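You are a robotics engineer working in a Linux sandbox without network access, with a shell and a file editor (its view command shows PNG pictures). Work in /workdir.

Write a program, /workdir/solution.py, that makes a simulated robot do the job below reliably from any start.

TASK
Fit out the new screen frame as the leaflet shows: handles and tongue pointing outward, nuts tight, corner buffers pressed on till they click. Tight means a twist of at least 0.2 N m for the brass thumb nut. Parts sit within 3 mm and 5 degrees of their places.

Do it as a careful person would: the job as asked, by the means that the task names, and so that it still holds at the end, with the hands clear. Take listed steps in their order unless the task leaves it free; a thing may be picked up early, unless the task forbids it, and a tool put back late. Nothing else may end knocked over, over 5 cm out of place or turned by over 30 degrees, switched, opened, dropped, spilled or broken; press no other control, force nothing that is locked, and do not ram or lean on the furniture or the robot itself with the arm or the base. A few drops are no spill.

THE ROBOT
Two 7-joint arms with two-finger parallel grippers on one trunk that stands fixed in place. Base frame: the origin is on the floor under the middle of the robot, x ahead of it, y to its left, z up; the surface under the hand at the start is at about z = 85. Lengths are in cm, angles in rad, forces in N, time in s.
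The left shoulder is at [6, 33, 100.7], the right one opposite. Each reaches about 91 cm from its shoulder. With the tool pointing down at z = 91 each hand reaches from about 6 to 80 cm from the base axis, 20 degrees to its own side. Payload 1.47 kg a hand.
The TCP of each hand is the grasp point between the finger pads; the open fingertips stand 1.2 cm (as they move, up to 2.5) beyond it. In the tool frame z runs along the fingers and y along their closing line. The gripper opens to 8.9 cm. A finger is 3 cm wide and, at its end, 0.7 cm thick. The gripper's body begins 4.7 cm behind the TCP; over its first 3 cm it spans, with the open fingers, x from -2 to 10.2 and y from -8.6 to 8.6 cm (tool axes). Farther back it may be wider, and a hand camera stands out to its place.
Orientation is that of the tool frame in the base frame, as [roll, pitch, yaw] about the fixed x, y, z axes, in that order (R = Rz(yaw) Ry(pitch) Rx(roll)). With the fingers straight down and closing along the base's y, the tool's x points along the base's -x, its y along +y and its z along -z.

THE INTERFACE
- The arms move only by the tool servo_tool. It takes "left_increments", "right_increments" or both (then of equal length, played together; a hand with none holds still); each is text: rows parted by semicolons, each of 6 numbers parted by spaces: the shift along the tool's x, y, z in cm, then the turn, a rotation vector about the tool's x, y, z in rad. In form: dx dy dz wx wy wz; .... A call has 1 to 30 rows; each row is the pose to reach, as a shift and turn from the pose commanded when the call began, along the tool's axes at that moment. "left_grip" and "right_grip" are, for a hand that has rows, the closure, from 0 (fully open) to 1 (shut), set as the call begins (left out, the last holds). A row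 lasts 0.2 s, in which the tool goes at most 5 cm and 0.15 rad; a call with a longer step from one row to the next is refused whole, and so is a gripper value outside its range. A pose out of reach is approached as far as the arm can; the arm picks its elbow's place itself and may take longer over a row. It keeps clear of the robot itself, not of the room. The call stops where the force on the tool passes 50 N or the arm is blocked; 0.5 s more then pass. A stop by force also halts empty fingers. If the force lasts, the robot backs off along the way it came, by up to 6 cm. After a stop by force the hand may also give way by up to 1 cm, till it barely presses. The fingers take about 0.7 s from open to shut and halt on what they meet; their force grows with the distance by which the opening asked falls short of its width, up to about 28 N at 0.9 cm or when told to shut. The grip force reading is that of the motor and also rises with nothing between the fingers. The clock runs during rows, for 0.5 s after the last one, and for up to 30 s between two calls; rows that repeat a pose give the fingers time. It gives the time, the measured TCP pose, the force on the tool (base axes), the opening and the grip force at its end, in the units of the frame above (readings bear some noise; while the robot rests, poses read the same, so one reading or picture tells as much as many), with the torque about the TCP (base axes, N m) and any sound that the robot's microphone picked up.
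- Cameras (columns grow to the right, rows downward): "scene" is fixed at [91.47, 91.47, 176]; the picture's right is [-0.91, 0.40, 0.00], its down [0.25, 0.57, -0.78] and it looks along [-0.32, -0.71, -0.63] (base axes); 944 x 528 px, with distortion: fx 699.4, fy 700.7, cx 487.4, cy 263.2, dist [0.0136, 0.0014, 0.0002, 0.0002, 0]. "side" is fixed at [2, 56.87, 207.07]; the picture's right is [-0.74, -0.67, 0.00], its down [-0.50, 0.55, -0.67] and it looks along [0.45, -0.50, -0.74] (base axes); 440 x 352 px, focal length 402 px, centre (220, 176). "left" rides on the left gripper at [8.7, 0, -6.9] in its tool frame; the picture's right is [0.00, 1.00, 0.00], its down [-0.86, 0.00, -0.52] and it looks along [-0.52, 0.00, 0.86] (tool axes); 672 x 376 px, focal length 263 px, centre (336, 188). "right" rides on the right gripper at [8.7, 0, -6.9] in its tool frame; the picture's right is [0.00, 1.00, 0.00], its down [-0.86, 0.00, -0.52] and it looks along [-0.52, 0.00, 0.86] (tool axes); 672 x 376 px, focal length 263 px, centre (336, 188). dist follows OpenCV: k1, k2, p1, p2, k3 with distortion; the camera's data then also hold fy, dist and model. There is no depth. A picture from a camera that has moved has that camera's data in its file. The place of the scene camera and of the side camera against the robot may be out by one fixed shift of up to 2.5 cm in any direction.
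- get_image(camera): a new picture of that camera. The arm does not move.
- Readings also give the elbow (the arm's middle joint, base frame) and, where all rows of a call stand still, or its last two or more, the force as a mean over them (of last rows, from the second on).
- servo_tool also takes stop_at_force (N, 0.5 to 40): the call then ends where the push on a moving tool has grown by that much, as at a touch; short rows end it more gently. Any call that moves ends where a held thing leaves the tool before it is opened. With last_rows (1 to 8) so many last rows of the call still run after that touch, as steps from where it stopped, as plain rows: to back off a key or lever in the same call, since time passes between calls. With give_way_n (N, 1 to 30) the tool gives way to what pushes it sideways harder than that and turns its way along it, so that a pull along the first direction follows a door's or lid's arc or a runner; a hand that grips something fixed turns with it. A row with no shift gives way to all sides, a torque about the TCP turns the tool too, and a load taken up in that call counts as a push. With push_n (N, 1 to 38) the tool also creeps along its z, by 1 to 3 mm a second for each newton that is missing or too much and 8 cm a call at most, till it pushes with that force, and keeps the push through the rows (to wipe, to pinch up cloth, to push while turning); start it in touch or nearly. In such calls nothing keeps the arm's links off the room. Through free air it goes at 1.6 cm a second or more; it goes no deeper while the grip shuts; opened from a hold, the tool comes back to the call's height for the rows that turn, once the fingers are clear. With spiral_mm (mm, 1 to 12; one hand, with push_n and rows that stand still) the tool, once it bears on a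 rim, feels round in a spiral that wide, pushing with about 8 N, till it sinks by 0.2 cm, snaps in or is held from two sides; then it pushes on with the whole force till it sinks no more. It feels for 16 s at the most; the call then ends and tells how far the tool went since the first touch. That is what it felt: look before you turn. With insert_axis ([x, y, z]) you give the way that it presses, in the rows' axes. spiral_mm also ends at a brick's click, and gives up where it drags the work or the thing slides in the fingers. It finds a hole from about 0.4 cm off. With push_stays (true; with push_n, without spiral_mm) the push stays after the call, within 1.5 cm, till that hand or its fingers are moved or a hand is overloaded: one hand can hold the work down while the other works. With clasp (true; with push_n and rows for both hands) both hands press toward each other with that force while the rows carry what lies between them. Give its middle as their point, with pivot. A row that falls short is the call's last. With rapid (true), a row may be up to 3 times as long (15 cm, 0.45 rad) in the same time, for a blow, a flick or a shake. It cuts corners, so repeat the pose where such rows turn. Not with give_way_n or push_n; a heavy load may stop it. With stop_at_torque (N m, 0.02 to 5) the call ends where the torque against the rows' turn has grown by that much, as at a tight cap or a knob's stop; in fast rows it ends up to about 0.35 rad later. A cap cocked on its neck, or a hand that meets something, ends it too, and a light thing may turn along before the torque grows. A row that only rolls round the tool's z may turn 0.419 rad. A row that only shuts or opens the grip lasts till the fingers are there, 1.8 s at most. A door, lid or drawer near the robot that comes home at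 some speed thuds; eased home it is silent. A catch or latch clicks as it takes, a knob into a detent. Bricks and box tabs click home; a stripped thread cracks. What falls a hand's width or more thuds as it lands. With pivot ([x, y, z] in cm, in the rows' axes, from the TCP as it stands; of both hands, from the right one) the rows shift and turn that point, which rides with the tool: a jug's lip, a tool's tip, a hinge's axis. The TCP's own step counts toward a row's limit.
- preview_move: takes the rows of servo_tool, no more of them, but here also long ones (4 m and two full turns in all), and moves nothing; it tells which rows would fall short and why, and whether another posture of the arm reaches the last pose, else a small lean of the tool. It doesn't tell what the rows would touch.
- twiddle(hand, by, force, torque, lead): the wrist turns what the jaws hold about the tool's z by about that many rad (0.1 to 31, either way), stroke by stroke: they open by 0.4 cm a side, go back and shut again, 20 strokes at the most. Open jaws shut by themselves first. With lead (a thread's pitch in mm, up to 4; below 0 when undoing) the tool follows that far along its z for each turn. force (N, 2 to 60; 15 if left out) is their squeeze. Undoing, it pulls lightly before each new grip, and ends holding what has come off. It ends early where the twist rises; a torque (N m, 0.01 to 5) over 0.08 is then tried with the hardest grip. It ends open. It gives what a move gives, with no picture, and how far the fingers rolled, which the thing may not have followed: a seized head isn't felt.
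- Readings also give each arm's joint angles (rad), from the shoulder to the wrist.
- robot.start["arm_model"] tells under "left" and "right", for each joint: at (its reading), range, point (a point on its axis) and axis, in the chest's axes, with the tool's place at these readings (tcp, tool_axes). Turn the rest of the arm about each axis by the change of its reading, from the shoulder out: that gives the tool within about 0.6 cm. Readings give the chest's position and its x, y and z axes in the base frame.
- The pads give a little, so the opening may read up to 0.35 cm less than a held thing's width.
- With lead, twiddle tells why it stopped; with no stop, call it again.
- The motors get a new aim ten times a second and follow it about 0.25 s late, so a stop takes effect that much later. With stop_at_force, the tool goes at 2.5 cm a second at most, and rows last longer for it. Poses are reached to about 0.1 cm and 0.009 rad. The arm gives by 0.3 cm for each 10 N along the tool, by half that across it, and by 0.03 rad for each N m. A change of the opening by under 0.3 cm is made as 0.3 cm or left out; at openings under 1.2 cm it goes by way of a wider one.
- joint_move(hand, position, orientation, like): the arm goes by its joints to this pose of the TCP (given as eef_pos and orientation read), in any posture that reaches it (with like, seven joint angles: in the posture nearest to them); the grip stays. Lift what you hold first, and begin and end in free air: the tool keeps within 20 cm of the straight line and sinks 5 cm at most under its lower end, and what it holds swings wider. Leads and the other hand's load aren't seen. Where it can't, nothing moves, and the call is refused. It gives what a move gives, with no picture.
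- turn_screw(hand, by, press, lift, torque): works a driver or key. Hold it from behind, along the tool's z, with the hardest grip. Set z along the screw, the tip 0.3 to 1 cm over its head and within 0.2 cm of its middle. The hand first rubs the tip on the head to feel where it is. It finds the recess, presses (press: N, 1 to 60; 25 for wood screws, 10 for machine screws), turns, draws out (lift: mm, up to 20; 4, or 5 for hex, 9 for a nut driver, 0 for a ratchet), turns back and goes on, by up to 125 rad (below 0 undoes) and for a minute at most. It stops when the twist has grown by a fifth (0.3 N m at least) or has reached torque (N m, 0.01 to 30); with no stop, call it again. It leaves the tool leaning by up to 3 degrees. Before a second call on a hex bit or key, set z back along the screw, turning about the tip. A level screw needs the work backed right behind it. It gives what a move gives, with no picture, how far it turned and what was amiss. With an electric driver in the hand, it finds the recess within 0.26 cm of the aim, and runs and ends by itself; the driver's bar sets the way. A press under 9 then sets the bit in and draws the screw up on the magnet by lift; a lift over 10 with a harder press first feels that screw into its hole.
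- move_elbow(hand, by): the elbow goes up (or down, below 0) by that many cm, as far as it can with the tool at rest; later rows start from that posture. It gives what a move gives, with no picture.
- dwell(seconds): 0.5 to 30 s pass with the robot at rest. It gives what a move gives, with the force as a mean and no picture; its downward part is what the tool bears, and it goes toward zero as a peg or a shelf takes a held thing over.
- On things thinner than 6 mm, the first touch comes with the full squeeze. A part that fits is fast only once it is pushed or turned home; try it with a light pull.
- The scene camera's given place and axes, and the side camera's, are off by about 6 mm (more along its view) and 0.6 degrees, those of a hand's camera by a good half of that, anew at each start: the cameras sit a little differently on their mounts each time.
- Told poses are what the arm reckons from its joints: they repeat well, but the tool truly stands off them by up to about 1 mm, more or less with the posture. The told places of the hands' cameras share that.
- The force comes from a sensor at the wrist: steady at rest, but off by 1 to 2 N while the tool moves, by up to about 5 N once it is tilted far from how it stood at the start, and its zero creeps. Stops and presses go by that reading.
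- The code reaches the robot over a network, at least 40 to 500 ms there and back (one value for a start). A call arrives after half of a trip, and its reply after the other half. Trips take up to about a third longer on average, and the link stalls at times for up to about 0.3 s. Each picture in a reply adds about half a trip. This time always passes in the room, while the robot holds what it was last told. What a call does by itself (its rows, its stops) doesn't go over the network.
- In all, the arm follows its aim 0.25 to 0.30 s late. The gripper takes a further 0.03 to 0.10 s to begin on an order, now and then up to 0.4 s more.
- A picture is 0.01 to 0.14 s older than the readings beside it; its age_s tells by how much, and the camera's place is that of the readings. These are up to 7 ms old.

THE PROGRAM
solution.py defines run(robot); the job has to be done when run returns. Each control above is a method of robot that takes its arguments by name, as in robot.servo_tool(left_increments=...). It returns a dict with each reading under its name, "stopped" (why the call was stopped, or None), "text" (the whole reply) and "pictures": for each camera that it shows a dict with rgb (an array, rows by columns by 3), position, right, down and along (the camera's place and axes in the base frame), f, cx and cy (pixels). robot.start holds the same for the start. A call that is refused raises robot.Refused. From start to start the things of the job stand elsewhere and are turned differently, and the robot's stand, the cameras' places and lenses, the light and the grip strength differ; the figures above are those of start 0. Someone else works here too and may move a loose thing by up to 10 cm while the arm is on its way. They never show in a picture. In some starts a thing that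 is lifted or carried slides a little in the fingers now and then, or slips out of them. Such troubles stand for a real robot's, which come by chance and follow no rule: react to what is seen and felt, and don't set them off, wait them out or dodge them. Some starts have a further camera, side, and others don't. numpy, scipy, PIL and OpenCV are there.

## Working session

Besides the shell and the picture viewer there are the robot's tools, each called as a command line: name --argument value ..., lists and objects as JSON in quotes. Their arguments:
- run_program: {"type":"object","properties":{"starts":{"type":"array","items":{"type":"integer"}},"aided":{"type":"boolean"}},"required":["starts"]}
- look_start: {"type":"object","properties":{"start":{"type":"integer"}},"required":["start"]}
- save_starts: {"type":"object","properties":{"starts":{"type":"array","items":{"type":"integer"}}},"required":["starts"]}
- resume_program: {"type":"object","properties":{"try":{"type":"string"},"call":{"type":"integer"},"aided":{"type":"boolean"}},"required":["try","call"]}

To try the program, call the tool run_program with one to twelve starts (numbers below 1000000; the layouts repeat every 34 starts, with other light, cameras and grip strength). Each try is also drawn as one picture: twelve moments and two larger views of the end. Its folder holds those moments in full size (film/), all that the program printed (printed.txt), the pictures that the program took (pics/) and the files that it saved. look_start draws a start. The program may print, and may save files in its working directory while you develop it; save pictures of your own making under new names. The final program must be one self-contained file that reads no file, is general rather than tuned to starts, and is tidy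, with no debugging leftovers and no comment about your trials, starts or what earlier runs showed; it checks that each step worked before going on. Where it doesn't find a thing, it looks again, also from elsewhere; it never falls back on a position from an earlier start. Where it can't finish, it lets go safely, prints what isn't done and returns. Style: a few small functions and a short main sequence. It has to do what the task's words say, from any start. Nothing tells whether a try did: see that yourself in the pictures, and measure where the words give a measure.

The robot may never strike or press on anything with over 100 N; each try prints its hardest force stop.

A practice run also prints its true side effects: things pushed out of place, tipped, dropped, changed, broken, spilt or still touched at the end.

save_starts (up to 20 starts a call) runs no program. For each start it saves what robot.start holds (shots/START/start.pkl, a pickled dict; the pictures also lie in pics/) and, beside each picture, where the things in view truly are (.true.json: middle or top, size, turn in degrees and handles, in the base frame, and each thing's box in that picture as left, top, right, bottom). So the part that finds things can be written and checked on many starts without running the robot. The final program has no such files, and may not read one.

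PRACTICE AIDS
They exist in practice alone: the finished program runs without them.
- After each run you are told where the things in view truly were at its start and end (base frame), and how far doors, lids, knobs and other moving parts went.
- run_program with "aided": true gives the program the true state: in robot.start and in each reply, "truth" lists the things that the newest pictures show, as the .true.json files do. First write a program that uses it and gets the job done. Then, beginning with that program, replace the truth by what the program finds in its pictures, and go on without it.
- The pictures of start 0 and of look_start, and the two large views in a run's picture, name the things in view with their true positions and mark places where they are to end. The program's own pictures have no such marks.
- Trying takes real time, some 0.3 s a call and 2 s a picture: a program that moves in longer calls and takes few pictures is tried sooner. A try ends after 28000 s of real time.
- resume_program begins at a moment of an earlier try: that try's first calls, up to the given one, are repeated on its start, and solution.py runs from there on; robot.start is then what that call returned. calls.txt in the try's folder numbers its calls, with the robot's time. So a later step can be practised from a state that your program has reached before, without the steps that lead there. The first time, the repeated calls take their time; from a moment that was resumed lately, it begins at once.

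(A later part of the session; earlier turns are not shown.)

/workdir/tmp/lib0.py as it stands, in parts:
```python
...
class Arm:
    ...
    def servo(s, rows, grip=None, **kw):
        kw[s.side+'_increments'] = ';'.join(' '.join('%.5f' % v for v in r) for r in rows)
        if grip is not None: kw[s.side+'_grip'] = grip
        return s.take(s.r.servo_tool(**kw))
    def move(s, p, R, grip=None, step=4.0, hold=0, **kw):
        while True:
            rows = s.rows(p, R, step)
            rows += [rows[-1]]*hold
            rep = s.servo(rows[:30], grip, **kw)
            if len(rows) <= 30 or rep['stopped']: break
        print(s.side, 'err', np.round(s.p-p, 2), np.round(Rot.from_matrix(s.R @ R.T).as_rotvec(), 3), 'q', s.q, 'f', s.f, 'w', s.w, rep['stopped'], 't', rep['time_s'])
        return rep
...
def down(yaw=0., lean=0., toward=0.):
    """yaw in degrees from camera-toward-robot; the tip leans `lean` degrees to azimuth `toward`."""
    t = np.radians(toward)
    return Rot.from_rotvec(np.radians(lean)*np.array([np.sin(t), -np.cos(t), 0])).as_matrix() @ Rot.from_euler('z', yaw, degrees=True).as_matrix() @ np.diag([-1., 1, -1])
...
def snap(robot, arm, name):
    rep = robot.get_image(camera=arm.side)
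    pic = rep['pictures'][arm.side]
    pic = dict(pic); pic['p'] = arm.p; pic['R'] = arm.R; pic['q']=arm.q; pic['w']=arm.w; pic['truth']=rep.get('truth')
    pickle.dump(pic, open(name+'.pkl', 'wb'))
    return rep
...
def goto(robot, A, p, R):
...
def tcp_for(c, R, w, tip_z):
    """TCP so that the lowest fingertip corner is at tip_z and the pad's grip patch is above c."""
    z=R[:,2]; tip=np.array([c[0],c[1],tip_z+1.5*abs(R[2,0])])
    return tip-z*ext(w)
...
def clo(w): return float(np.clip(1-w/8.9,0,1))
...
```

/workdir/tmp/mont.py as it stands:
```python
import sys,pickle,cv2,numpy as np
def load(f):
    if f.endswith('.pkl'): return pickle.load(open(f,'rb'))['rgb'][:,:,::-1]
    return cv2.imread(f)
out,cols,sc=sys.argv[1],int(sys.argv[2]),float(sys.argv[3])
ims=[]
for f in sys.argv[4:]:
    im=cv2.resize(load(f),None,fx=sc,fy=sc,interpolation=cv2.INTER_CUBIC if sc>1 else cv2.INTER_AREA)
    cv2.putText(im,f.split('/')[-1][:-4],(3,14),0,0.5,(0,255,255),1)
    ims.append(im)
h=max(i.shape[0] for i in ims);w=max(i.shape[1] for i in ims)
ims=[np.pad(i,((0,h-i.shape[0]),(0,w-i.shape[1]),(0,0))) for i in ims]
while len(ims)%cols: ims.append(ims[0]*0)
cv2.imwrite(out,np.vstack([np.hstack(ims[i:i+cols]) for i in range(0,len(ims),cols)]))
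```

resume_program --try "runs/012_start3" --call 104 --aided true

```text
start 3: the program ran to its end; ended at 268 s after 26 calls; force stops 0; side effects: ns buffer2 is still touched; picture: runs/014_start3/film.png
truly, at the start (base frame, cm): screen handle middle [74.0, 32.5, 87.6], turned -90.0 degrees; screen handle middle [74.0, 22.2, 87.6], turned -90.0 degrees; register tongue middle [75.8, -25.0, 86.8], turned 180.0 degrees; brass thumb nut middle [67.0, -19.0, 87.0], turned -90.0 degrees; brass thumb nut middle [67.0, -25.0, 87.0], turned -90.0 degrees; brass thumb nut middle [67.0, -31.0, 87.0], turned -90.0 degrees; corner buffer middle [61.0, 34.5, 87.8], turned -90.0 degrees; corner buffer middle [61.0, -19.0, 87.8], turned -90.0 degrees; corner buffer middle [61.0, -25.0, 87.8], turned -90.0 degrees; corner buffer middle [61.0, -31.0, 87.8], turned -90.0 degrees
truly, at the end (base frame, cm): screen handle middle [67.6, -12.3, 89.2], turned -89.0 degrees; screen handle middle [67.5, 14.3, 89.2], turned 90.0 degrees; register tongue middle [55.9, 1.0, 89.2], turned -180.0 degrees; brass thumb nut middle [67.5, -10.3, 90.6], turned -84.0 degrees; brass thumb nut middle [66.9, -25.0, 87.0], turned -90.0 degrees; brass thumb nut middle [66.9, -31.0, 87.0], turned -90.0 degrees; corner buffer middle [61.0, 34.5, 87.8], turned -90.0 degrees; corner buffer middle [60.9, -19.0, 87.8], turned -90.0 degrees; corner buffer middle [76.8, -10.3, 90.2], turned -35.0 degrees; corner buffer middle [60.9, -31.0, 87.8], turned -90.0 degrees; new screen frame middle [67.5, 1.0, 88.3], turned -90.0 degrees; screen parts board middle [64.9, 1.0, 86.0], turned -90.0 degrees; fabric panel middle [97.0, -24.2, 85.0], its own corners [[82.7, -28.9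, 85.0], [111.5, -27.9, 85.0], [111.2, -16.9, 85.0], [82.3, -17.9, 85.0]], 100% lying open; small squeegee middle [53.7, 57.0, 88.4], turned -90.0 degrees; screen leaflet middle [95.3, 15.1, 98.3], turned -95.0 degrees; sample screen middle [72.5, 57.0, 86.3], turned -90.0 degrees
 ] w 2.24 stopped in row 7 (right hand): the force on the tool changed by as much as was asked; the commanded pose now lies on the row's line, as far along as the tool got t 260.9
 > right [ 75.94 -10.42  93.17] f [-0.3  0.5  0. ] m [-0.03, 0.04, -0.01] w 2.24 27.8 {'stopped': "stopped in row 7 (right hand): the force on the tool changed by as much as was asked; the commanded pose now lies on the row's line, as far along as the tool got", 'time_s': 260.9}
[-0.01   0.028  0.74 ]
   T b4 corner buffer [61.0, 34.5, 87.8] -90.0 0
   T b4 corner buffer [60.9, -19.0, 87.8] -90.0 0
   T b4 corner buffer [76.8, -10.3, 90.9] -35.0 0
   T b4 corner buffer [60.9, -31.0, 87.8] -90.0 0
right err [-0.02  0.01  0.92] [-0.001 -0.001 -0.002] q [ 0.955  1.107 -1.241  1.162  1.115  1.152 -0.3  ] f [-0.3  0.2  1.1] w 2.35 stopped in row 10 (right hand): the force on the tool changed by as much as was asked; the commanded pose now lies on the row's line, as far along as the tool got t 263.8
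 > right [ 75.93 -10.44  92.55] f [-0.3  0.2  1.1] m [-0.03, 0.0, 0.0] w 2.35 27.5 {'stopped': "stopped in row 10 (right hand): the force on the tool changed by as much as was asked; the commanded pose now lies on the row's line, as far along as the tool got", 'time_s': 263.8}
[-0.02   0.008  0.12 ]
   T b58 corner buffer [61.0, 34.5, 87.8] -90.0 0
   T b58 corner buffer [60.9, -19.0, 87.8] -90.0 0
   T b58 corner buffer [76.8, -10.3, 90.3] -35.0 0
   T b58 corner buffer [60.9, -31.0, 87.8] -90.0 0
right err [-0.01  0.02  0.89] [-0.001 -0.002  0.006] q [ 0.955  1.105 -1.236  1.164  1.115  1.145 -0.312] f [-6.7 -1.3 11.2] w 2.35 None t 266.1
 > right [ 75.94 -10.43  92.52] f [-6.7 -1.3 11.2] m [-0.04, 0.15, 0.0] w 2.35 27.9 {'stopped': None, 'time_s': 266.1}
[-0.01   0.018  0.09 ]
   T b514 corner buffer [61.0, 34.5, 87.8] -90.0 0
   T b514 corner buffer [60.9, -19.0, 87.8] -90.0 0
   T b514 corner buffer [76.8, -10.3, 90.3] -35.0 0
   T b514 corner buffer [60.9, -31.0, 87.8] -90.0 0
right err [-0.01  0.01  0.78] [ 0.001 -0.013 -0.001] q [ 0.963  1.105 -1.234  1.18   1.119  1.129 -0.311] f [-11.5  -1.9  20.1] w 2.35 None t 268.1
 > right [ 75.94 -10.44  92.41] f [-11.5  -1.9  20.1] m [0.01, 0.12, 0.05] w 2.35 27.6 {'stopped': None, 'time_s': 268.1, 'heard': 'snap'}
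[-0.01   0.008 -0.02 ]
   T b522 corner buffer [61.0, 34.5, 87.8] -90.0 0
   T b522 corner buffer [60.9, -19.0, 87.8] -90.0 0
   T b522 corner buffer [76.8, -10.3, 90.2] -35.0 0
   T b522 corner buffer [60.9, -31.0, 87.8] -90.0 0
```

```bash
cd /workdir; head -24 runs/014_start3/printed.txt|grep -v '  T '|cut -c1-420; python3 tmp/mont.py tmp/b.png 3 0.95 runs/011_start3/{na,n3}.pkl runs/014_start3/{n5,ba,b3,b522}.pkl; ls runs/014_start3/film
```

```text
  roll -3.60 [ 67.43 -10.3   92.7 ] yaw 0.478 f [ 0.4  0.1 -0.4] m [-0.02, 0.06, 0.0] w 3.85 None 4.1
 > right [ 67.42 -10.3   92.72] f [0.1 0.2 0.2] m [-0.03, 0.01, 0.0] w 4.05 0.1 {'stopped': 'the twist at the wrist rose to the torque asked for', 'time_s': 231.2, 'fingers rolled': 0.785, 'strokes': 2}
48.637900829315186 [ 0.951  1.025 -1.206  1.117  0.932  1.522 -0.614]
 > right [ 67.44 -10.28  92.72] f [0.1 0.3 0.3] m [-0.04, 0.01, 0.01] w 3.85 0.1 {'stopped': 'the twist at the wrist rose to the torque asked for', 'time_s': 243.1, 'fingers rolled': 0.017, 'strokes': 2}
37.668641567230225 [ 0.949  1.016 -1.19   1.119  0.916  1.513 -0.545]
right err [ 0.   -0.03 -0.11] [0. 0. 0.] q [ 0.916  0.986 -1.187  1.047  0.888  1.573 -0.52 ] f [-0.2 -0.2  0.1] w 3.85 None t 244.2
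right err [0.03 0.01 0.04] [0.006 0.004 0.003] q [ 1.155  0.935 -1.557  1.593  0.939  1.552  0.356] f [0.4 0.2 0.2] w 3.85 None t 247.0
right err [0.02 0.   0.07] [-0.005 -0.002  0.001] q [ 1.449  1.098 -1.702  1.854  0.953  1.223  0.375] f [ 0.   0.2 -0.2] w 3.85 None t 248.4
right err [-0.06 -0.01  0.01] [-0.005 -0.002 -0.   ] q [ 1.482  1.1   -1.714  1.876  0.949  1.225  0.384] f [0.1 0.1 0.5] w 3.85 None t 249.3
right err [ 0.07  0.01 -0.02] [0.004 0.002 0.001] q [ 1.473  1.173 -1.597  1.955  1.073  1.119  0.354] f [0.  0.2 0.2] w 3.85 None t 251.2
 > right [ 60.37 -24.38  90.03] f [-0.2  0.2  0.3] m [-0.02, -0.02, 0.0] w 2.24 27.6 {'stopped': None, 'time_s': 252.2}
right err [-0.07 -0.03 -0.03] [0.005 0.    0.002] q [ 1.475  1.11  -1.719  1.873  0.967  1.241  0.375] f [-0.1  0.4  0.1] w 2.24 None t 254.2
right err [ 0.04 -0.02  0.07] [-0.001 -0.001 -0.   ] q [ 0.915  1.058 -1.262  1.065  1.066  1.243 -0.26 ] f [0.4 0.1 0.1] w 2.24 None t 256.6
right err [ 0.01 -0.01 -0.11] [-0.001 -0.001 -0.002] q [ 0.944  1.084 -1.229  1.143  1.084  1.162 -0.286] f [-0.4  0.3  0. ] w 2.24 None t 257.7
00_210s.png
01_210s.png
02_231s.png
03_231s.png
04_231s.png
05_244s.png
06_244s.png
07_258s.png
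08_258s.png
09_258s.png
10_268s.png
11_268s.png
```

View /workdir/tmp/b.png

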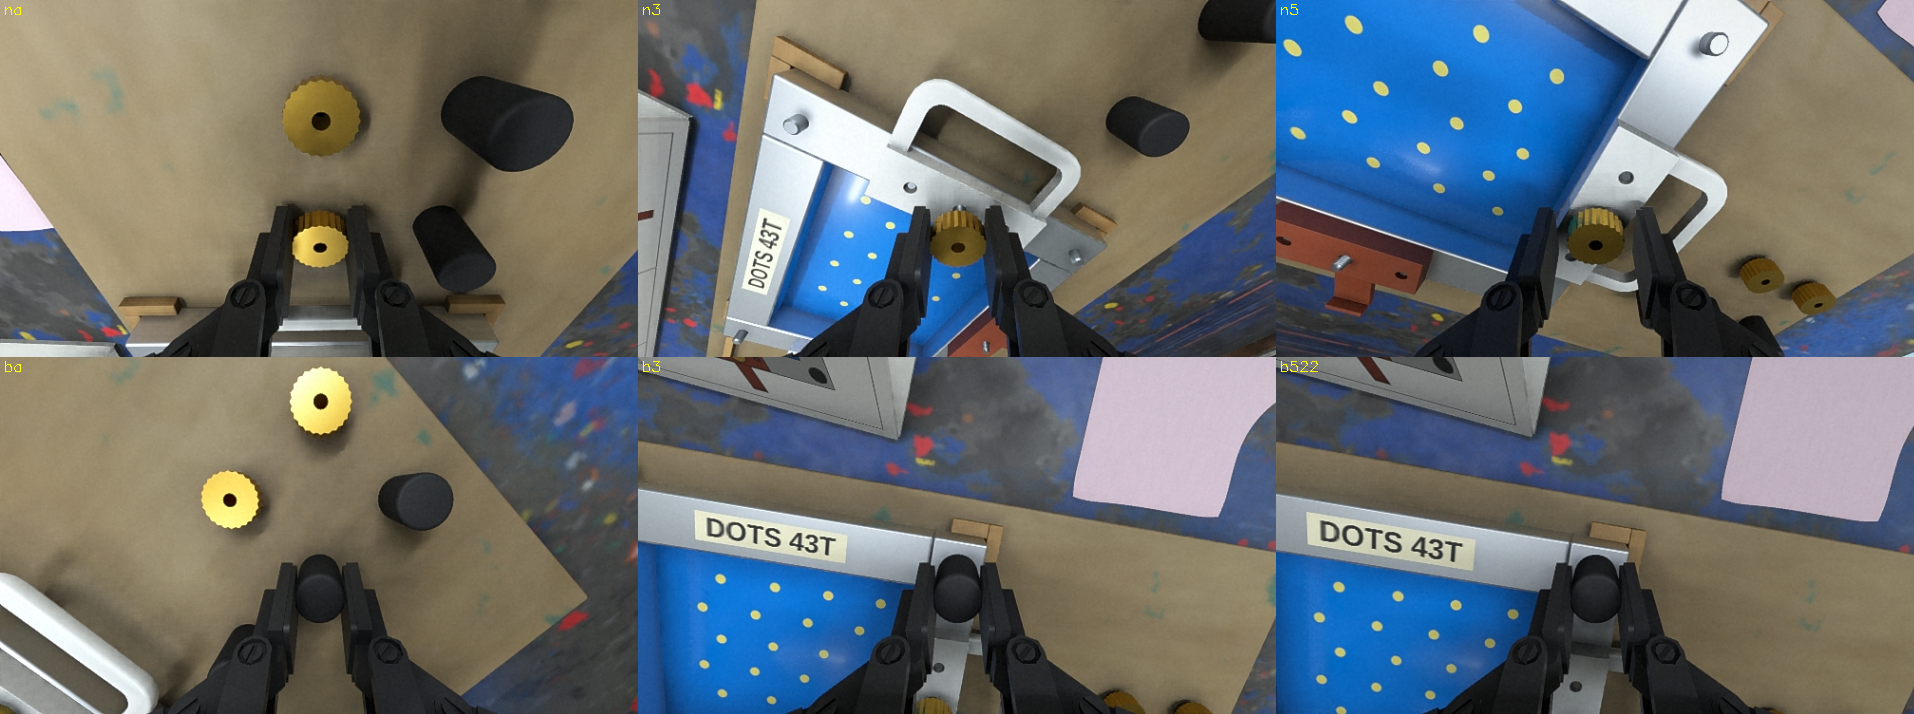

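View /workdir/runs/014_start3/film.png

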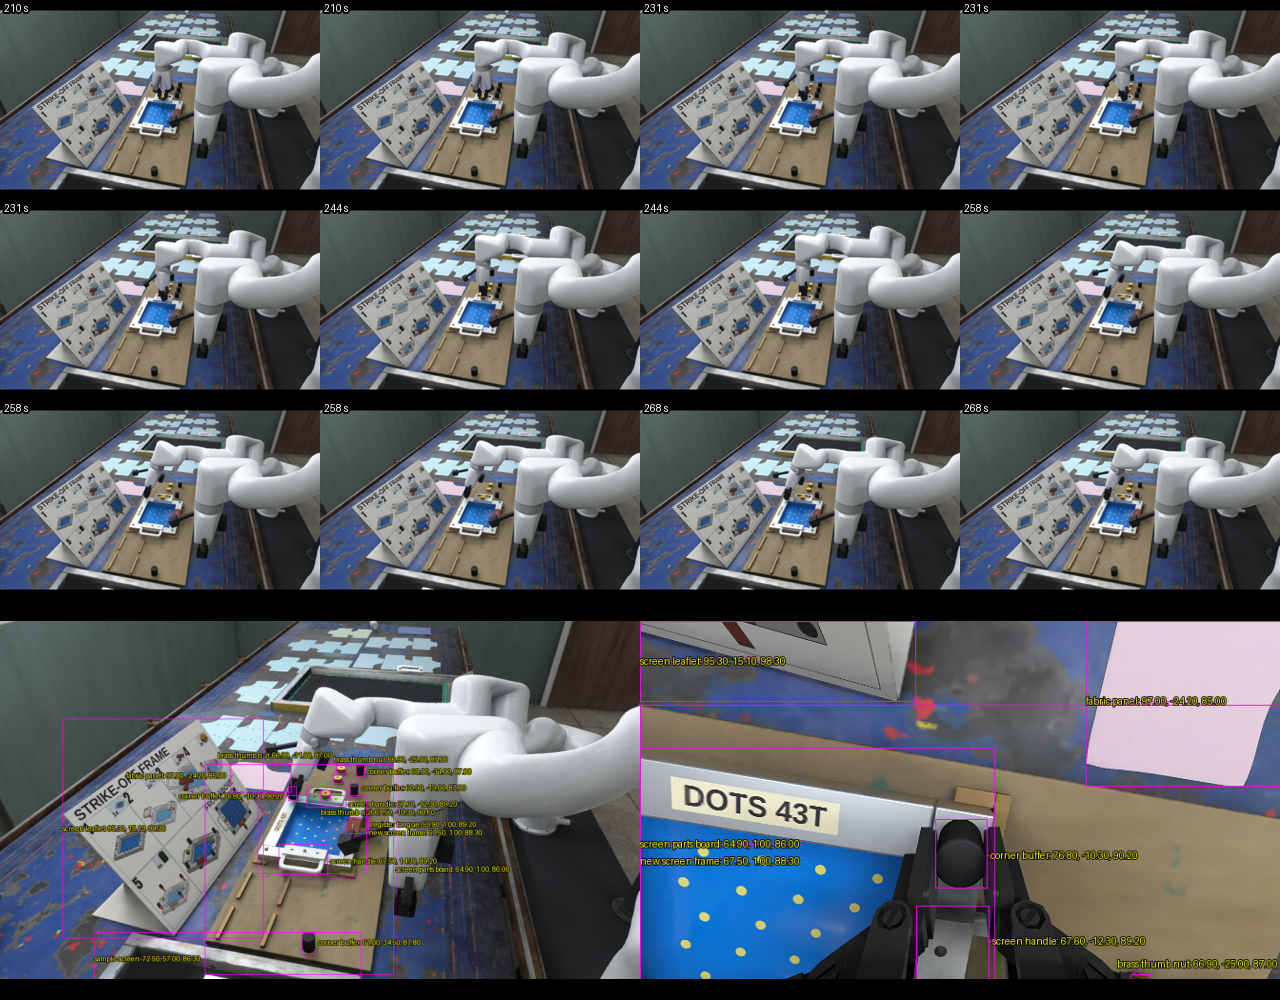

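```bash
cd /workdir; cat tmp/lib0.py > solution.py; cat >> solution.py <<'E'
import builtins
def run(robot):
    out=[]
    global print
    P=builtins.print; print=lambda *a,**k:None
    L, R = Arm(robot, 'left'), Arm(robot, 'right')
    goto(robot,L,[52,28,108],down(180)); goto(robot,R,[52,-28,108],down(180))
    def near(A,name,c,tag):
        rep=snap(robot,A,tag)
        T=[t for t in rep['truth'] if name in t['name']]
        return min(T,key=lambda t:np.linalg.norm(np.array(t['centre'][:2])-c[:2])) if T else None
    for A,name,c,off,z0,Rm,w,opn,tip,mv in [(L,'handle',[74,22.2],[0,2],87,down(180,15),3.2,5,.15,[-14,0,0]),(L,'buffer',[61,34.5],[0,0],86.2,down(180),2.3,4,1,[-7,-12,0]),(R,'tongue',[75.8,-25],[2.2,0],86.2,down(180,15),8,8.9,.15,[-20,0,0]),(R,'nut',[67,-25],[0,0],86.2,down(180),2.6,4.2,.3,[-14,0,0]),(R,'buffer',[61,-31],[0,0],86.2,down(180),2.3,4,1,[-7,12,0])]:
        c=np.array(c); p=tcp_for(c+off,Rm,w,z0+tip); tag=A.side[0]+name
        A.move(p+[0,0,7],Rm,grip=clo(opn))
        t=near(A,name,c,tag+'0')
        if t is None or np.linalg.norm(np.array(t['centre'][:2])-c)>0.3:
            P(tag,'MOVED',t); continue
        A.move(p,Rm,step=1.5); A.servo([np.zeros(6)],1.0); w0=A.w; d0=np.array(t['centre'])-A.p
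        s='%s w %.2f F %.0f:'%(tag,w0,A.rep[A.side+'_grasp_force']); lost=False
        for k,d in enumerate(([0,0,6.5],np.array(mv)+[0,0,6.5],[0,0,6.5])):
            rep=A.move(p+d,Rm,step=2)
            if k!=1 or rep['stopped']:
                t=near(A,name,A.p+d0,tag+str(k+1))
                s+=' [%s y%.0f t%.0f w%.2f]'%(np.round(np.array(t['centre'])-A.p-d0,1),t['yaw'],t['tilt'],A.w) if t else ' none'
            if rep['stopped'] or rep.get('heard'): s+=' STOP %d %s %s at %s'%(k,str(rep['stopped'])[:60],rep.get('heard'),A.p)
            if A.w<1: lost=True; break
        if lost:
            A.move(A.p+[0,0,3],Rm,grip=0); t=near(A,name,A.p+d0,tag+'9'); s+=' LOST %s'%t
        else:
            A.move(p+[0,0,1],Rm,step=2); A.move(p,Rm,stop_at_force=4); A.servo([np.zeros(6)],clo(opn)); A.move(p+[0,0,7],Rm)
        P(s)
E
```

```text
(no output)
```

run_program --starts '[4,5,6,7,8,9,10,11]' --aided true

```text
start 4: the program ran to its end; ended at 109 s after 67 calls; force stops 0; side effects: none; picture: runs/015_start4/film.png
truly, at the start (base frame, cm): screen handle middle [74.0, 32.5, 87.6], turned -90.0 degrees; screen handle middle [74.0, 22.2, 87.6], turned -90.0 degrees; register tongue middle [75.8, -25.0, 86.8], turned 180.0 degrees; brass thumb nut middle [67.0, -19.0, 87.0], turned -90.0 degrees; brass thumb nut middle [67.0, -25.0, 87.0], turned -90.0 degrees; brass thumb nut middle [67.0, -31.0, 87.0], turned -90.0 degrees; corner buffer middle [61.0, 34.5, 87.8], turned -90.0 degrees; corner buffer middle [61.0, -19.0, 87.8], turned -90.0 degrees; corner buffer middle [61.0, -25.0, 87.8], turned -90.0 degrees; corner buffer middle [61.0, -31.0, 87.8], turned -90.0 degrees; front panel of the first station middle [42.7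, -68.2, 85.0], its own corners [[38.8, -52.5, 85.0], [38.4, -82.5, 85.0], [49.0, -84.9, 85.0], [50.2, -53.1, 85.0]], 100% lying open; first near register stop middle [19.2, -69.6, 84.3], slid to 0.0 (shut -4.0, open 4.0); middle panel of the first station middle [58.9, -69.7, 85.0], its own corners [[55.0, -54.2, 85.0], [54.7, -84.0, 85.0], [65.1, -86.0, 85.0], [66.4, -55.0, 85.0]], 100% lying open
truly, at the end (base frame, cm): screen handle middle [74.0, 32.5, 87.6], turned -90.0 degrees; screen handle middle [74.0, 22.2, 87.6], turned -90.0 degrees; register tongue middle [75.8, -25.0, 86.8], turned 180.0 degrees; brass thumb nut middle [67.0, -19.0, 87.0], turned -90.0 degrees; brass thumb nut middle [67.0, -25.1, 87.0], turned -89.0 degrees; brass thumb nut middle [67.0, -31.0, 87.0], turned -90.0 degrees; corner buffer middle [61.0, 34.6, 87.8], turned -90.0 degrees; corner buffer middle [61.0, -19.0, 87.8], turned -90.0 degrees; corner buffer middle [61.0, -25.0, 87.8], turned -90.0 degrees; corner buffer middle [60.9, -31.0, 87.8], turned -91.0 degrees; small squeegee middle [53.7, 57.0, 88.4], turned -90.0 degrees; sample screen middle [72.5, 57.0, 86.3], turned -90.0 degrees; new screen frame middle [67.5, 1.0, 88.3], turned -90.0 degrees; screen parts board middle [65.0, 1.0, 86.0], turned -90.0 degrees; fabric panel middle [97.0, -24.2, 85.0], its own corners [[82.7, -28.9, 85.0], [111.5, -27.9, 85.0], [111.2, -16.9, 85.0], [82.3, -17.9, 85.0]], 100% lying open; dotted fabric panel middle [90.5, -53.3, 85.0], its own corners [[83.9, -39.5, 85.0], [83.7, -66.7, 85.0], [94.7, -67.2, 85.0], [94.7, -40.1, 85.0]], 100% lying open
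truly, parts that move: first near register stop slides from -40 (shut) to 40 (open) mm: 0 at the start, 0 to 0 on the way, 0 at the end
lhandle w 3.20 F 26: [[ 0.  -0.1  0.1] y-90 t0 w3.20] [[-0.1 -0.   0. ] y-90 t0 w3.20]
lbuffer w 2.27 F 26: [[-0.   0.1  0. ] y-90 t0 w2.27] [[-0.   0.1 -0.1] y-90 t0 w2.27]
rtongue w 7.99 F 26: [[ 0.  -0.1  0. ] y180 t1 w7.99] [[ 0.  -0.  -0.1] y180 t0 w7.99]
rnut w 2.66 F 26: [[ 0.  -0.1  0. ] y-90 t0 w2.66] [[ 0.  -0.1 -0.1] y-89 t1 w2.66]
rbuffer w 2.27 F 26: [[ 0.1 -0.1 -0. ] y-90 t0 w2.27] [[-0.  -0.1 -0. ] y-91 t0 w2.27]

start 5: the program ran to its end; ended at 91 s after 67 calls; force stops 0; side effects: none; picture: runs/015_start5/film.png
truly, at the start (base frame, cm): screen handle middle [74.0, 32.5, 87.6], turned -90.0 degrees; screen handle middle [74.0, 22.2, 87.6], turned -90.0 degrees; register tongue middle [75.8, -25.0, 86.8], turned 180.0 degrees; brass thumb nut middle [67.0, -19.0, 87.0], turned -90.0 degrees; brass thumb nut middle [67.0, -25.0, 87.0], turned -90.0 degrees; brass thumb nut middle [67.0, -31.0, 87.0], turned -90.0 degrees; corner buffer middle [61.0, 34.5, 87.8], turned -90.0 degrees; corner buffer middle [61.0, -19.0, 87.8], turned -90.0 degrees; corner buffer middle [61.0, -25.0, 87.8], turned -90.0 degrees; corner buffer middle [61.0, -31.0, 87.8], turned -90.0 degrees; small squeegee middle [53.7, 57.0, 88.4], turned -90.0 degrees; sample screen middle [72.5, 57.0, 86.3], turned -90.0 degrees
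truly, at the end (base frame, cm): screen handle middle [74.0, 32.5, 87.6], turned -90.0 degrees; screen handle middle [74.0, 22.2, 87.6], turned -90.0 degrees; register tongue middle [75.9, -24.8, 86.8], turned 180.0 degrees; brass thumb nut middle [67.0, -19.0, 87.0], turned -90.0 degrees; brass thumb nut middle [67.0, -24.9, 87.0], turned -89.0 degrees; brass thumb nut middle [67.0, -31.0, 87.0], turned -90.0 degrees; corner buffer middle [61.0, 34.5, 87.8], turned -90.0 degrees; corner buffer middle [61.0, -19.0, 87.8], turned -90.0 degrees; corner buffer middle [61.0, -25.0, 87.8], turned -90.0 degrees; corner buffer middle [61.0, -30.9, 87.8], turned -90.0 degrees; small squeegee middle [53.7, 57.0, 88.4], turned -90.0 degrees; sample screen middle [72.5, 57.0, 86.3], turned -90.0 degrees; new screen frame middle [67.5, 1.0, 88.3], turned -90.0 degrees; screen parts board middle [65.0, 1.0, 86.0], turned -90.0 degrees; fabric panel middle [97.0, -24.2, 85.0], its own corners [[82.7, -28.9, 85.0], [111.5, -27.9, 85.0], [111.2, -16.9, 85.0], [82.3, -17.9, 85.0]], 100% lying open; screen leaflet middle [94.5, 14.1, 98.3], turned -85.0 degrees
lhandle w 3.20 F 28: [[-0.   0.1  0. ] y-90 t0 w3.20] [[-0. -0.  0.] y-90 t0 w3.20]
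lbuffer w 2.30 F 28: [[-0. -0.  0.] y-90 t0 w2.30] [[ 0. -0. -0.] y-90 t0 w2.26]
rtongue w 8.00 F 28: [[ 0.   0.  -0.1] y-180 t0 w8.00] [[-0.1  0.  -0.1] y-180 t0 w8.00]
rnut w 2.69 F 28: [[-0.   0.1 -0. ] y-89 t0 w2.69] [[-0.   0.1 -0.1] y-89 t1 w2.69]
rbuffer w 2.26 F 28: [[-0.1  0.1  0. ] y-90 t0 w2.26] [[-0.   0.1 -0. ] y-90 t0 w2.26]

start 6: the program ran to its end; ended at 94 s after 62 calls; force stops 0; side effects: none; picture: runs/015_start6/film.png
truly, at the start (base frame, cm): screen handle middle [74.0, 32.5, 87.6], turned -90.0 degrees; screen handle middle [74.0, 22.2, 87.6], turned -90.0 degrees; register tongue middle [75.8, -25.0, 86.8], turned 180.0 degrees; brass thumb nut middle [67.0, -19.0, 87.0], turned -90.0 degrees; brass thumb nut middle [67.0, -25.0, 87.0], turned -90.0 degrees; brass thumb nut middle [67.0, -31.0, 87.0], turned -90.0 degrees; corner buffer middle [61.0, 34.5, 87.8], turned -90.0 degrees; corner buffer middle [61.0, -19.0, 87.8], turned -90.0 degrees; corner buffer middle [61.0, -25.0, 87.8], turned -90.0 degrees; corner buffer middle [61.0, -31.0, 87.8], turned -90.0 degrees; small squeegee middle [53.7, 57.0, 88.4], turned -90.0 degrees; front panel of the first station middle [42.7, -68.2, 85.0], its own corners [[38.8, -52.5, 85.0], [38.4, -82.5, 85.0], [49.0, -84.9, 85.0], [50.2, -53.1, 85.0]], 100% lying open; first near wing screw middle [18.8, -69.6, 87.5], turned to 0.0 degrees (shut 0.0, open 180.0); first near register stop middle [19.2, -69.6, 84.3], slid to 0.0 (shut -4.0, open 4.0); middle panel of the first station middle [58.9, -69.7, 85.0], its own corners [[55.0, -54.2, 85.0], [54.7, -84.0, 85.0], [65.1, -86.0, 85.0], [66.4, -55.0, 85.0]], 100% lying open
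truly, at the end (base frame, cm): screen handle middle [74.0, 32.5, 87.6], turned -90.0 degrees; screen handle middle [74.1, 22.2, 87.6], turned -90.0 degrees; register tongue middle [75.7, -25.1, 86.8], turned 180.0 degrees; brass thumb nut middle [67.0, -19.0, 87.0], turned -90.0 degrees; brass thumb nut middle [65.7, -24.0, 87.0], turned -83.0 degrees; brass thumb nut middle [67.0, -31.0, 87.0], turned -90.0 degrees; corner buffer middle [61.0, 34.5, 87.8], turned -90.0 degrees; corner buffer middle [61.0, -19.0, 87.8], turned -90.0 degrees; corner buffer middle [61.0, -25.0, 87.8], turned -90.0 degrees; corner buffer middle [61.0, -31.1, 87.8], turned -90.0 degrees; small squeegee middle [53.7, 57.0, 88.4], turned -90.0 degrees; sample screen middle [72.5, 57.0, 86.3], turned -90.0 degrees; new screen frame middle [67.5, 1.0, 88.3], turned -90.0 degrees; screen parts board middle [65.0, 1.0, 86.0], turned -90.0 degrees; fabric panel middle [97.0, -24.2, 85.0], its own corners [[82.7, -28.9, 85.0], [111.5, -27.9, 85.0], [111.2, -16.9, 85.0], [82.3, -17.9, 85.0]], 100% lying open; dotted fabric panel middle [90.5, -53.3, 85.0], its own corners [[83.9, -39.5, 85.0], [83.7, -66.7, 85.0], [94.7, -67.2, 85.0], [94.7, -40.1, 85.0]], 100% lying open
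truly, parts that move: first near wing screw turns from 0 (shut) to 180 (open) degrees: 0 at the start, 0 to 0 on the way, 0 at the end; first near register stop slides from -40 (shut) to 40 (open) mm: 0 at the start, 0 to 0 on the way, 0 at the end
lhandle w 3.20 F 28: [[ 0.1 -0.   0. ] y-90 t0 w3.20] [[ 0.  -0.1  0. ] y-89 t0 w3.20]
lbuffer w 2.28 F 28: [[0.  0.1 0. ] y-91 t0 w2.28] [[0.  0.1 0. ] y-90 t0 w2.28]
rtongue w 8.01 F 28: [[0.  0.1 0. ] y180 t0 w8.01] [[-0.1 -0.  -0. ] y180 t0 w8.01]
rnut w 0.00 F 23: [[-0.8  0.5 -2.3] y-83 t0 w0.00] STOP 0 stopped in row 3 (right hand): the held thing left the tool; None at [ 66.74 -24.81  92.45] LOST {'name': 'brass thumb nut', 'centre': [65.7, -24.0, 87.0], 'size': [2.7, 2.7, 1.6], 'yaw': -83.0, 'tilt': 0, 'foot_top_z': [86.2, 87.8]}
rbuffer w 2.28 F 28: [[ 0.  -0.2  0.1] y-90 t2 w2.28] [[-0.1 -0.2  0. ] y-90 t1 w2.28]

start 7: the program ran to its end; ended at 95 s after 62 calls; force stops 0; side effects: none; picture: runs/015_start7/film.png
truly, at the start (base frame, cm): screen handle middle [74.0, 32.5, 87.6], turned -90.0 degrees; screen handle middle [74.0, 22.2, 87.6], turned -90.0 degrees; register tongue middle [75.8, -25.0, 86.8], turned 180.0 degrees; brass thumb nut middle [67.0, -19.0, 87.0], turned -90.0 degrees; brass thumb nut middle [67.0, -25.0, 87.0], turned -90.0 degrees; brass thumb nut middle [67.0, -31.0, 87.0], turned -90.0 degrees; corner buffer middle [61.0, 34.5, 87.8], turned -90.0 degrees; corner buffer middle [61.0, -19.0, 87.8], turned -90.0 degrees; corner buffer middle [61.0, -25.0, 87.8], turned -90.0 degrees; corner buffer middle [61.0, -31.0, 87.8], turned -90.0 degrees
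truly, at the end (base frame, cm): screen handle middle [74.0, 32.5, 87.6], turned -90.0 degrees; screen handle middle [74.0, 22.1, 87.6], turned -90.0 degrees; register tongue middle [75.7, -25.0, 86.8], turned -180.0 degrees; brass thumb nut middle [67.0, -19.0, 87.0], turned -90.0 degrees; brass thumb nut middle [64.1, -25.9, 87.0], turned -88.0 degrees; brass thumb nut middle [67.0, -31.0, 87.0], turned -90.0 degrees; corner buffer middle [60.9, 34.4, 87.8], turned -90.0 degrees; corner buffer middle [61.0, -19.0, 87.8], turned -90.0 degrees; corner buffer middle [61.0, -25.0, 87.8], turned -90.0 degrees; corner buffer middle [61.0, -31.0, 87.8], turned -90.0 degrees; small squeegee middle [53.7, 57.0, 88.4], turned -90.0 degrees; sample screen middle [72.5, 57.0, 86.3], turned -90.0 degrees; new screen frame middle [67.5, 1.0, 88.3], turned -90.0 degrees; screen parts board middle [65.0, 1.0, 86.0], turned -90.0 degrees; fabric panel middle [97.0, -24.2, 85.0], its own corners [[82.7, -28.9, 85.0], [111.5, -27.9, 85.0], [111.2, -16.9, 85.0], [82.3, -17.9, 85.0]], 100% lying open; dotted fabric panel middle [90.5, -53.3, 85.0], its own corners [[83.9, -39.5, 85.0], [83.7, -66.7, 85.0], [94.7, -67.2, 85.0], [94.7, -40.1, 85.0]], 100% lying open
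lhandle w 3.19 F 23: [[ 0.  -0.1 -0. ] y-90 t0 w3.19] [[ 0.  -0.   0.1] y-90 t0 w3.19]
lbuffer w 2.31 F 24: [[0. 0. 0.] y-90 t0 w2.31] [[-0.  -0.1  0. ] y-90 t0 w2.31]
rtongue w 8.01 F 24: [[-0.   0.1  0.1] y-180 t1 w8.01] [[0.  0.  0.1] y-180 t0 w8.01]
rnut w 0.00 F 20: [[-2.9 -0.8 -6.5] y-88 t0 w0.00] LOST {'name': 'brass thumb nut', 'centre': [64.1, -25.9, 87.0], 'size': [2.7, 2.7, 1.6], 'yaw': -88.0, 'tilt': 0, 'foot_top_z': [86.2, 87.8]}
rbuffer w 2.31 F 24: [[0.1 0.  0.1] y-90 t0 w2.31] [[ 0.  -0.  -0.1] y-90 t1 w2.31]

start 8: the program ran to its end; ended at 94 s after 67 calls; force stops 0; side effects: none; picture: runs/015_start8/film.png
truly, at the start (base frame, cm): screen handle middle [74.0, 32.5, 87.6], turned -90.0 degrees; screen handle middle [74.0, 22.2, 87.6], turned -90.0 degrees; register tongue middle [75.8, -25.0, 86.8], turned 180.0 degrees; brass thumb nut middle [67.0, -19.0, 87.0], turned -90.0 degrees; brass thumb nut middle [67.0, -25.0, 87.0], turned -90.0 degrees; brass thumb nut middle [67.0, -31.0, 87.0], turned -90.0 degrees; corner buffer middle [61.0, 34.5, 87.8], turned -90.0 degrees; corner buffer middle [61.0, -19.0, 87.8], turned -90.0 degrees; corner buffer middle [61.0, -25.0, 87.8], turned -90.0 degrees; corner buffer middle [61.0, -31.0, 87.8], turned -90.0 degrees; front panel of the first station middle [42.7, -68.2, 85.0], its own corners [[38.8, -52.5, 85.0], [38.4, -82.5, 85.0], [49.0, -84.9, 85.0], [50.2, -53.1, 85.0]], 100% lying open; first near wing screw middle [18.8, -69.6, 87.5], turned to 0.0 degrees (shut 0.0, open 180.0); first near register stop middle [19.2, -69.6, 84.3], slid to 0.0 (shut -4.0, open 4.0); middle panel of the first station middle [58.9, -69.7, 85.0], its own corners [[55.0,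 -54.2, 85.0], [54.7, -84.0, 85.0], [65.1, -86.0, 85.0], [66.4, -55.0, 85.0]], 100% lying open
truly, at the end (base frame, cm): screen handle middle [74.0, 32.5, 87.6], turned -90.0 degrees; screen handle middle [74.0, 22.2, 87.6], turned -90.0 degrees; register tongue middle [75.9, -25.0, 86.8], turned 180.0 degrees; brass thumb nut middle [67.0, -19.0, 87.0], turned -90.0 degrees; brass thumb nut middle [67.0, -25.1, 87.0], turned -84.0 degrees; brass thumb nut middle [67.0, -31.0, 87.0], turned -90.0 degrees; corner buffer middle [61.0, 34.5, 87.8], turned -99.0 degrees; corner buffer middle [61.0, -19.0, 87.8], turned -90.0 degrees; corner buffer middle [61.0, -25.0, 87.8], turned -90.0 degrees; corner buffer middle [61.0, -31.0, 87.8], turned -90.0 degrees; small squeegee middle [53.7, 57.0, 88.4], turned -90.0 degrees; sample screen middle [72.5, 57.0, 86.3], turned -90.0 degrees; new screen frame middle [67.5, 1.0, 88.3], turned -90.0 degrees; screen parts board middle [65.0, 1.0, 86.0], turned -90.0 degrees; fabric panel middle [97.0, -24.2, 85.0], its own corners [[82.7, -28.9, 85.0], [111.5, -27.9, 85.0], [111.2, -16.9, 85.0], [82.3, -17.9, 85.0]], 100% lying open; dotted fabric panel middle [90.5, -53.3, 85.0], its own corners [[83.9, -39.5, 85.0], [83.7, -66.7, 85.0], [94.7, -67.2, 85.0], [94.7, -40.1, 85.0]], 100% lying open
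truly, parts that move: first near wing screw turns from 0 (shut) to 180 (open) degrees: 0 at the start, 0 to 0 on the way, 0 at the end; first near register stop slides from -40 (shut) to 40 (open) mm: 0 at the start, 0 to 0 on the way, 0 at the end
lhandle w 3.19 F 22: [[-0.  0.  0.] y-90 t0 w3.19] [[-0.   0.1 -0.1] y-90 t1 w3.19]
lbuffer w 2.33 F 22: [[0.  0.1 0. ] y-91 t1 w2.33] [[-0.   0.1  0. ] y-99 t1 w2.28]
rtongue w 8.00 F 22: [[-0.1  0.   0.1] y180 t1 w8.00] [[ 0.  0. -0.] y180 t1 w8.00]
rnut w 2.68 F 22: [[ 0.  -0.1  0.1] y-90 t1 w2.68] [[ 0.  -0.  -0.1] y-84 t0 w2.68]
rbuffer w 2.33 F 22: [[0.  0.  0.1] y-90 t1 w2.33] [[-0.  0.  0.] y-90 t1 w2.33]

start 9: the program ran to its end; ended at 98 s after 67 calls; force stops 0; side effects: none; picture: runs/015_start9/film.png
truly, at the start (base frame, cm): screen handle middle [74.0, 32.5, 87.6], turned -90.0 degrees; screen handle middle [74.0, 22.2, 87.6], turned -90.0 degrees; register tongue middle [75.8, -25.0, 86.8], turned 180.0 degrees; brass thumb nut middle [67.0, -19.0, 87.0], turned -90.0 degrees; brass thumb nut middle [67.0, -25.0, 87.0], turned -90.0 degrees; brass thumb nut middle [67.0, -31.0, 87.0], turned -90.0 degrees; corner buffer middle [61.0, 34.5, 87.8], turned -90.0 degrees; corner buffer middle [61.0, -19.0, 87.8], turned -90.0 degrees; corner buffer middle [61.0, -25.0, 87.8], turned -90.0 degrees; corner buffer middle [61.0, -31.0, 87.8], turned -90.0 degrees; front panel of the first station middle [42.7, -68.2, 85.0], its own corners [[38.8, -52.5, 85.0], [38.4, -82.5, 85.0], [49.0, -84.9, 85.0], [50.2, -53.1, 85.0]], 100% lying open; first near wing screw middle [18.8, -69.6, 87.5], turned to 0.0 degrees (shut 0.0, open 180.0); first near register stop middle [19.2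, -69.6, 84.3], slid to 0.0 (shut -4.0, open 4.0); middle panel of the first station middle [58.9, -69.7, 85.0], its own corners [[55.0, -54.2, 85.0], [54.7, -84.0, 85.0], [65.1, -86.0, 85.0], [66.4, -55.0, 85.0]], 100% lying open
truly, at the end (base frame, cm): screen handle middle [74.0, 32.5, 87.6], turned -90.0 degrees; screen handle middle [74.0, 22.3, 87.6], turned -90.0 degrees; register tongue middle [75.8, -25.0, 86.8], turned 180.0 degrees; brass thumb nut middle [67.0, -19.0, 87.0], turned -90.0 degrees; brass thumb nut middle [67.0, -24.9, 87.0], turned -90.0 degrees; brass thumb nut middle [67.0, -31.0, 87.0], turned -90.0 degrees; corner buffer middle [61.0, 34.5, 87.8], turned -90.0 degrees; corner buffer middle [61.0, -19.0, 87.8], turned -90.0 degrees; corner buffer middle [61.0, -25.0, 87.8], turned -90.0 degrees; corner buffer middle [61.0, -30.9, 87.8], turned -89.0 degrees; small squeegee middle [53.7, 57.0, 88.4], turned -90.0 degrees; sample screen middle [72.5, 57.0, 86.3], turned -90.0 degrees; new screen frame middle [67.5, 1.0, 88.3], turned -90.0 degrees; screen parts board middle [65.0, 1.0, 86.0], turned -90.0 degrees; fabric panel middle [97.0, -24.2, 85.0], its own corners [[82.7, -28.9, 85.0], [111.5, -27.9, 85.0], [111.2, -16.9, 85.0], [82.3, -17.9, 85.0]], 100% lying open; dotted fabric panel middle [90.5, -53.3, 85.0], its own corners [[83.9, -39.5, 85.0], [83.7, -66.7, 85.0], [94.7, -67.2, 85.0], [94.7, -40.1, 85.0]], 100% lying open
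truly, parts that move: first near wing screw turns from 0 (shut) to 180 (open) degrees: 0 at the start, 0 to 0 on the way, 0 at the end; first near register stop slides from -40 (shut) to 40 (open) mm: 0 at the start, 0 to 0 on the way, 0 at the end
lhandle w 3.20 F 28: [[ 0. -0.  0.] y-90 t0 w3.20] [[ 0.   0.1 -0.1] y-90 t0 w3.20]
lbuffer w 2.29 F 28: [[-0.  0. -0.] y-91 t0 w2.29] [[-0.  0. -0.] y-90 t0 w2.29]
rtongue w 7.99 F 28: [[-0.   0.1 -0. ] y180 t1 w7.99] [[ 0.  -0.1  0. ] y180 t0 w7.99]
rnut w 2.68 F 28: [[0.  0.1 0.1] y-90 t0 w2.68] [[-0.1  0.1 -0.1] y-90 t0 w2.68]
rbuffer w 2.29 F 28: [[ 0.  0. -0.] y-89 t1 w2.29] [[-0.1 -0.1 -0. ] y-89 t1 w2.29]

start 10: the program ran to its end; ended at 98 s after 67 calls; force stops 0; side effects: none; picture: runs/015_start10/film.png
truly, at the start (base frame, cm): screen handle middle [74.0, 32.5, 87.6], turned -90.0 degrees; screen handle middle [74.0, 22.2, 87.6], turned -90.0 degrees; register tongue middle [75.8, -25.0, 86.8], turned 180.0 degrees; brass thumb nut middle [67.0, -19.0, 87.0], turned -90.0 degrees; brass thumb nut middle [67.0, -25.0, 87.0], turned -90.0 degrees; brass thumb nut middle [67.0, -31.0, 87.0], turned -90.0 degrees; corner buffer middle [61.0, 34.5, 87.8], turned -90.0 degrees; corner buffer middle [61.0, -19.0, 87.8], turned -90.0 degrees; corner buffer middle [61.0, -25.0, 87.8], turned -90.0 degrees; corner buffer middle [61.0, -31.0, 87.8], turned -90.0 degrees; front panel of the first station middle [42.7, -68.2, 85.0], its own corners [[38.8, -52.5, 85.0], [38.4, -82.5, 85.0], [49.0, -84.9, 85.0], [50.2, -53.1, 85.0]], 100% lying open; first near wing screw middle [18.8, -69.6, 87.5], turned to 0.0 degrees (shut 0.0, open 180.0); first near register stop middle [19.2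, -69.6, 84.3], slid to 0.0 (shut -4.0, open 4.0); middle panel of the first station middle [58.9, -69.7, 85.0], its own corners [[55.0, -54.2, 85.0], [54.7, -84.0, 85.0], [65.1, -86.0, 85.0], [66.4, -55.0, 85.0]], 100% lying open
truly, at the end (base frame, cm): screen handle middle [74.0, 32.5, 87.6], turned -90.0 degrees; screen handle middle [73.9, 22.2, 87.6], turned -90.0 degrees; register tongue middle [75.8, -25.0, 86.8], turned 180.0 degrees; brass thumb nut middle [67.0, -19.0, 87.0], turned -90.0 degrees; brass thumb nut middle [67.0, -25.1, 87.0], turned -90.0 degrees; brass thumb nut middle [67.0, -31.0, 87.0], turned -90.0 degrees; corner buffer middle [61.0, 34.5, 87.8], turned -90.0 degrees; corner buffer middle [61.0, -19.0, 87.8], turned -90.0 degrees; corner buffer middle [61.0, -25.0, 87.8], turned -90.0 degrees; corner buffer middle [60.9, -31.0, 87.8], turned -91.0 degrees; small squeegee middle [53.7, 57.0, 88.4], turned -90.0 degrees; sample screen middle [72.5, 57.0, 86.3], turned -90.0 degrees; new screen frame middle [67.5, 1.0, 88.3], turned -90.0 degrees; screen parts board middle [65.0, 1.0, 86.0], turned -90.0 degrees; fabric panel middle [97.0, -24.2, 85.0], its own corners [[82.7, -28.9, 85.0], [111.5, -27.9, 85.0], [111.2, -16.9, 85.0], [82.3, -17.9, 85.0]], 100% lying open; dotted fabric panel middle [90.5, -53.3, 85.0], its own corners [[83.9, -39.5, 85.0], [83.7, -66.7, 85.0], [94.7, -67.2, 85.0], [94.7, -40.1, 85.0]], 100% lying open
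truly, parts that move: first near wing screw turns from 0 (shut) to 180 (open) degrees: 0 at the start, 0 to 0 on the way, 0 at the end; first near register stop slides from -40 (shut) to 40 (open) mm: 0 at the start, 0 to 0 on the way, 0 at the end
lhandle w 3.20 F 28: [[0.  0.1 0. ] y-90 t0 w3.20] [[-0. -0. -0.] y-90 t0 w3.20]
lbuffer w 2.29 F 28: [[0.  0.1 0. ] y-90 t0 w2.29] [[-0.1  0.1 -0. ] y-90 t0 w2.29]
rtongue w 8.01 F 28: [[-0.   0.1 -0. ] y-180 t0 w8.01] [[0.  0.1 0. ] y-180 t0 w8.01]
rnut w 2.68 F 28: [[ 0. -0.  0.] y-90 t0 w2.68] [[ 0. -0. -0.] y-90 t1 w2.68]
rbuffer w 2.29 F 28: [[0. 0. 0.] y-90 t0 w2.29] [[-0.   0.   0.1] y-90 t0 w2.29]

start 11: the program ran to its end; ended at 77 s after 62 calls; force stops 0; side effects: none; picture: runs/015_start11/film.png
truly, at the start (base frame, cm): screen handle middle [74.0, 32.5, 87.6], turned -90.0 degrees; screen handle middle [74.0, 22.2, 87.6], turned -90.0 degrees; register tongue middle [75.8, -25.0, 86.8], turned 180.0 degrees; brass thumb nut middle [67.0, -19.0, 87.0], turned -90.0 degrees; brass thumb nut middle [67.0, -25.0, 87.0], turned -90.0 degrees; brass thumb nut middle [67.0, -31.0, 87.0], turned -90.0 degrees; corner buffer middle [61.0, 34.5, 87.8], turned -90.0 degrees; corner buffer middle [61.0, -19.0, 87.8], turned -90.0 degrees; corner buffer middle [61.0, -25.0, 87.8], turned -90.0 degrees; corner buffer middle [61.0, -31.0, 87.8], turned -90.0 degrees; screen parts board middle [65.0, 1.0, 86.0], turned -90.0 degrees; new screen frame middle [67.5, 1.0, 88.3], turned -90.0 degrees
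truly, at the end (base frame, cm): screen handle middle [74.0, 32.5, 87.6], turned -90.0 degrees; screen handle middle [73.9, 22.2, 87.6], turned -90.0 degrees; register tongue middle [75.8, -25.0, 86.8], turned -180.0 degrees; brass thumb nut middle [67.0, -19.0, 87.0], turned -90.0 degrees; brass thumb nut middle [66.9, -25.0, 87.0], turned -91.0 degrees; brass thumb nut middle [67.0, -31.0, 87.0], turned -90.0 degrees; corner buffer middle [53.3, 33.7, 87.8], turned -87.0 degrees; corner buffer middle [61.0, -19.0, 87.8], turned -90.0 degrees; corner buffer middle [61.0, -25.0, 87.8], turned -90.0 degrees; corner buffer middle [61.0, -31.0, 87.8], turned -90.0 degrees; small squeegee middle [53.7, 57.0, 88.4], turned -90.0 degrees; sample screen middle [72.5, 57.0, 86.3], turned -90.0 degrees; new screen frame middle [67.5, 1.0, 88.3], turned -90.0 degrees; screen parts board middle [65.0, 1.0, 86.0], turned -90.0 degrees; fabric panel middle [97.0, -24.2, 85.0], its own corners [[82.7, -28.9, 85.0], [111.5, -27.9, 85.0], [111.2, -16.9, 85.0], [82.3, -17.9, 85.0]], 100% lying open; dotted fabric panel middle [90.5, -53.3, 85.0], its own corners [[83.9, -39.5, 85.0], [83.7, -66.7, 85.0], [94.7, -67.2, 85.0], [94.7, -40.1, 85.0]], 100% lying open
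lhandle w 3.20 F 26: [[0.  0.1 0. ] y-90 t1 w3.20] [[ 0.   0.1 -0.1] y-90 t0 w3.20]
lbuffer w 0.00 F 20: [[-7.7 -0.8 -6.6] y-87 t0 w0.00] LOST {'name': 'corner buffer', 'centre': [53.3, 33.7, 87.8], 'size': [2.4, 2.4, 3.2], 'yaw': -87.0, 'tilt': 0, 'foot_top_z': [86.2, 89.4]}
rtongue w 8.00 F 26: [[0. 0. 0.] y180 t1 w8.00] [[-0.   0.  -0.1] y-180 t0 w8.00]
rnut w 2.69 F 26: [[-0. -0. -0.] y-90 t1 w2.69] [[ 0.1  0.  -0. ] y-91 t1 w2.69]
rbuffer w 2.30 F 26: [[0.  0.  0.1] y-90 t0 w2.30] [[ 0.   0.1 -0. ] y-90 t1 w2.30]
```

```bash
cd /workdir; ls -d --full-time -l runs/0{15,16,17,18,19,20,21,22}*
```

```text
drwxr-xr-x 4 agent agent 4096 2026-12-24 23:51:23.370988854 +0000 runs/015_start10
drwxr-xr-x 4 agent agent 4096 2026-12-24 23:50:37.234986909 +0000 runs/015_start11
drwxr-xr-x 4 agent agent 4096 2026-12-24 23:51:47.398989868 +0000 runs/015_start4
drwxr-xr-x 4 agent agent 4096 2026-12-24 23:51:40.806989590 +0000 runs/015_start5
drwxr-xr-x 4 agent agent 4096 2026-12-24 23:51:47.890989889 +0000 runs/015_start6
drwxr-xr-x 4 agent agent 4096 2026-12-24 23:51:37.130989435 +0000 runs/015_start7
drwxr-xr-x 4 agent agent 4096 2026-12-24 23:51:35.918989384 +0000 runs/015_start8
drwxr-xr-x 4 agent agent 4096 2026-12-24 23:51:23.574988863 +0000 runs/015_start9ls: cannot access 'runs/016*': No such file or directory
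ls: cannot access 'runs/017*': No such file or directory
ls: cannot access 'runs/018*': No such file or directory
ls: cannot access 'runs/019*': No such file or directory
ls: cannot access 'runs/020*': No such file or directory
ls: cannot access 'runs/021*': No such file or directory
ls: cannot access 'runs/022*': No such file or directory
```

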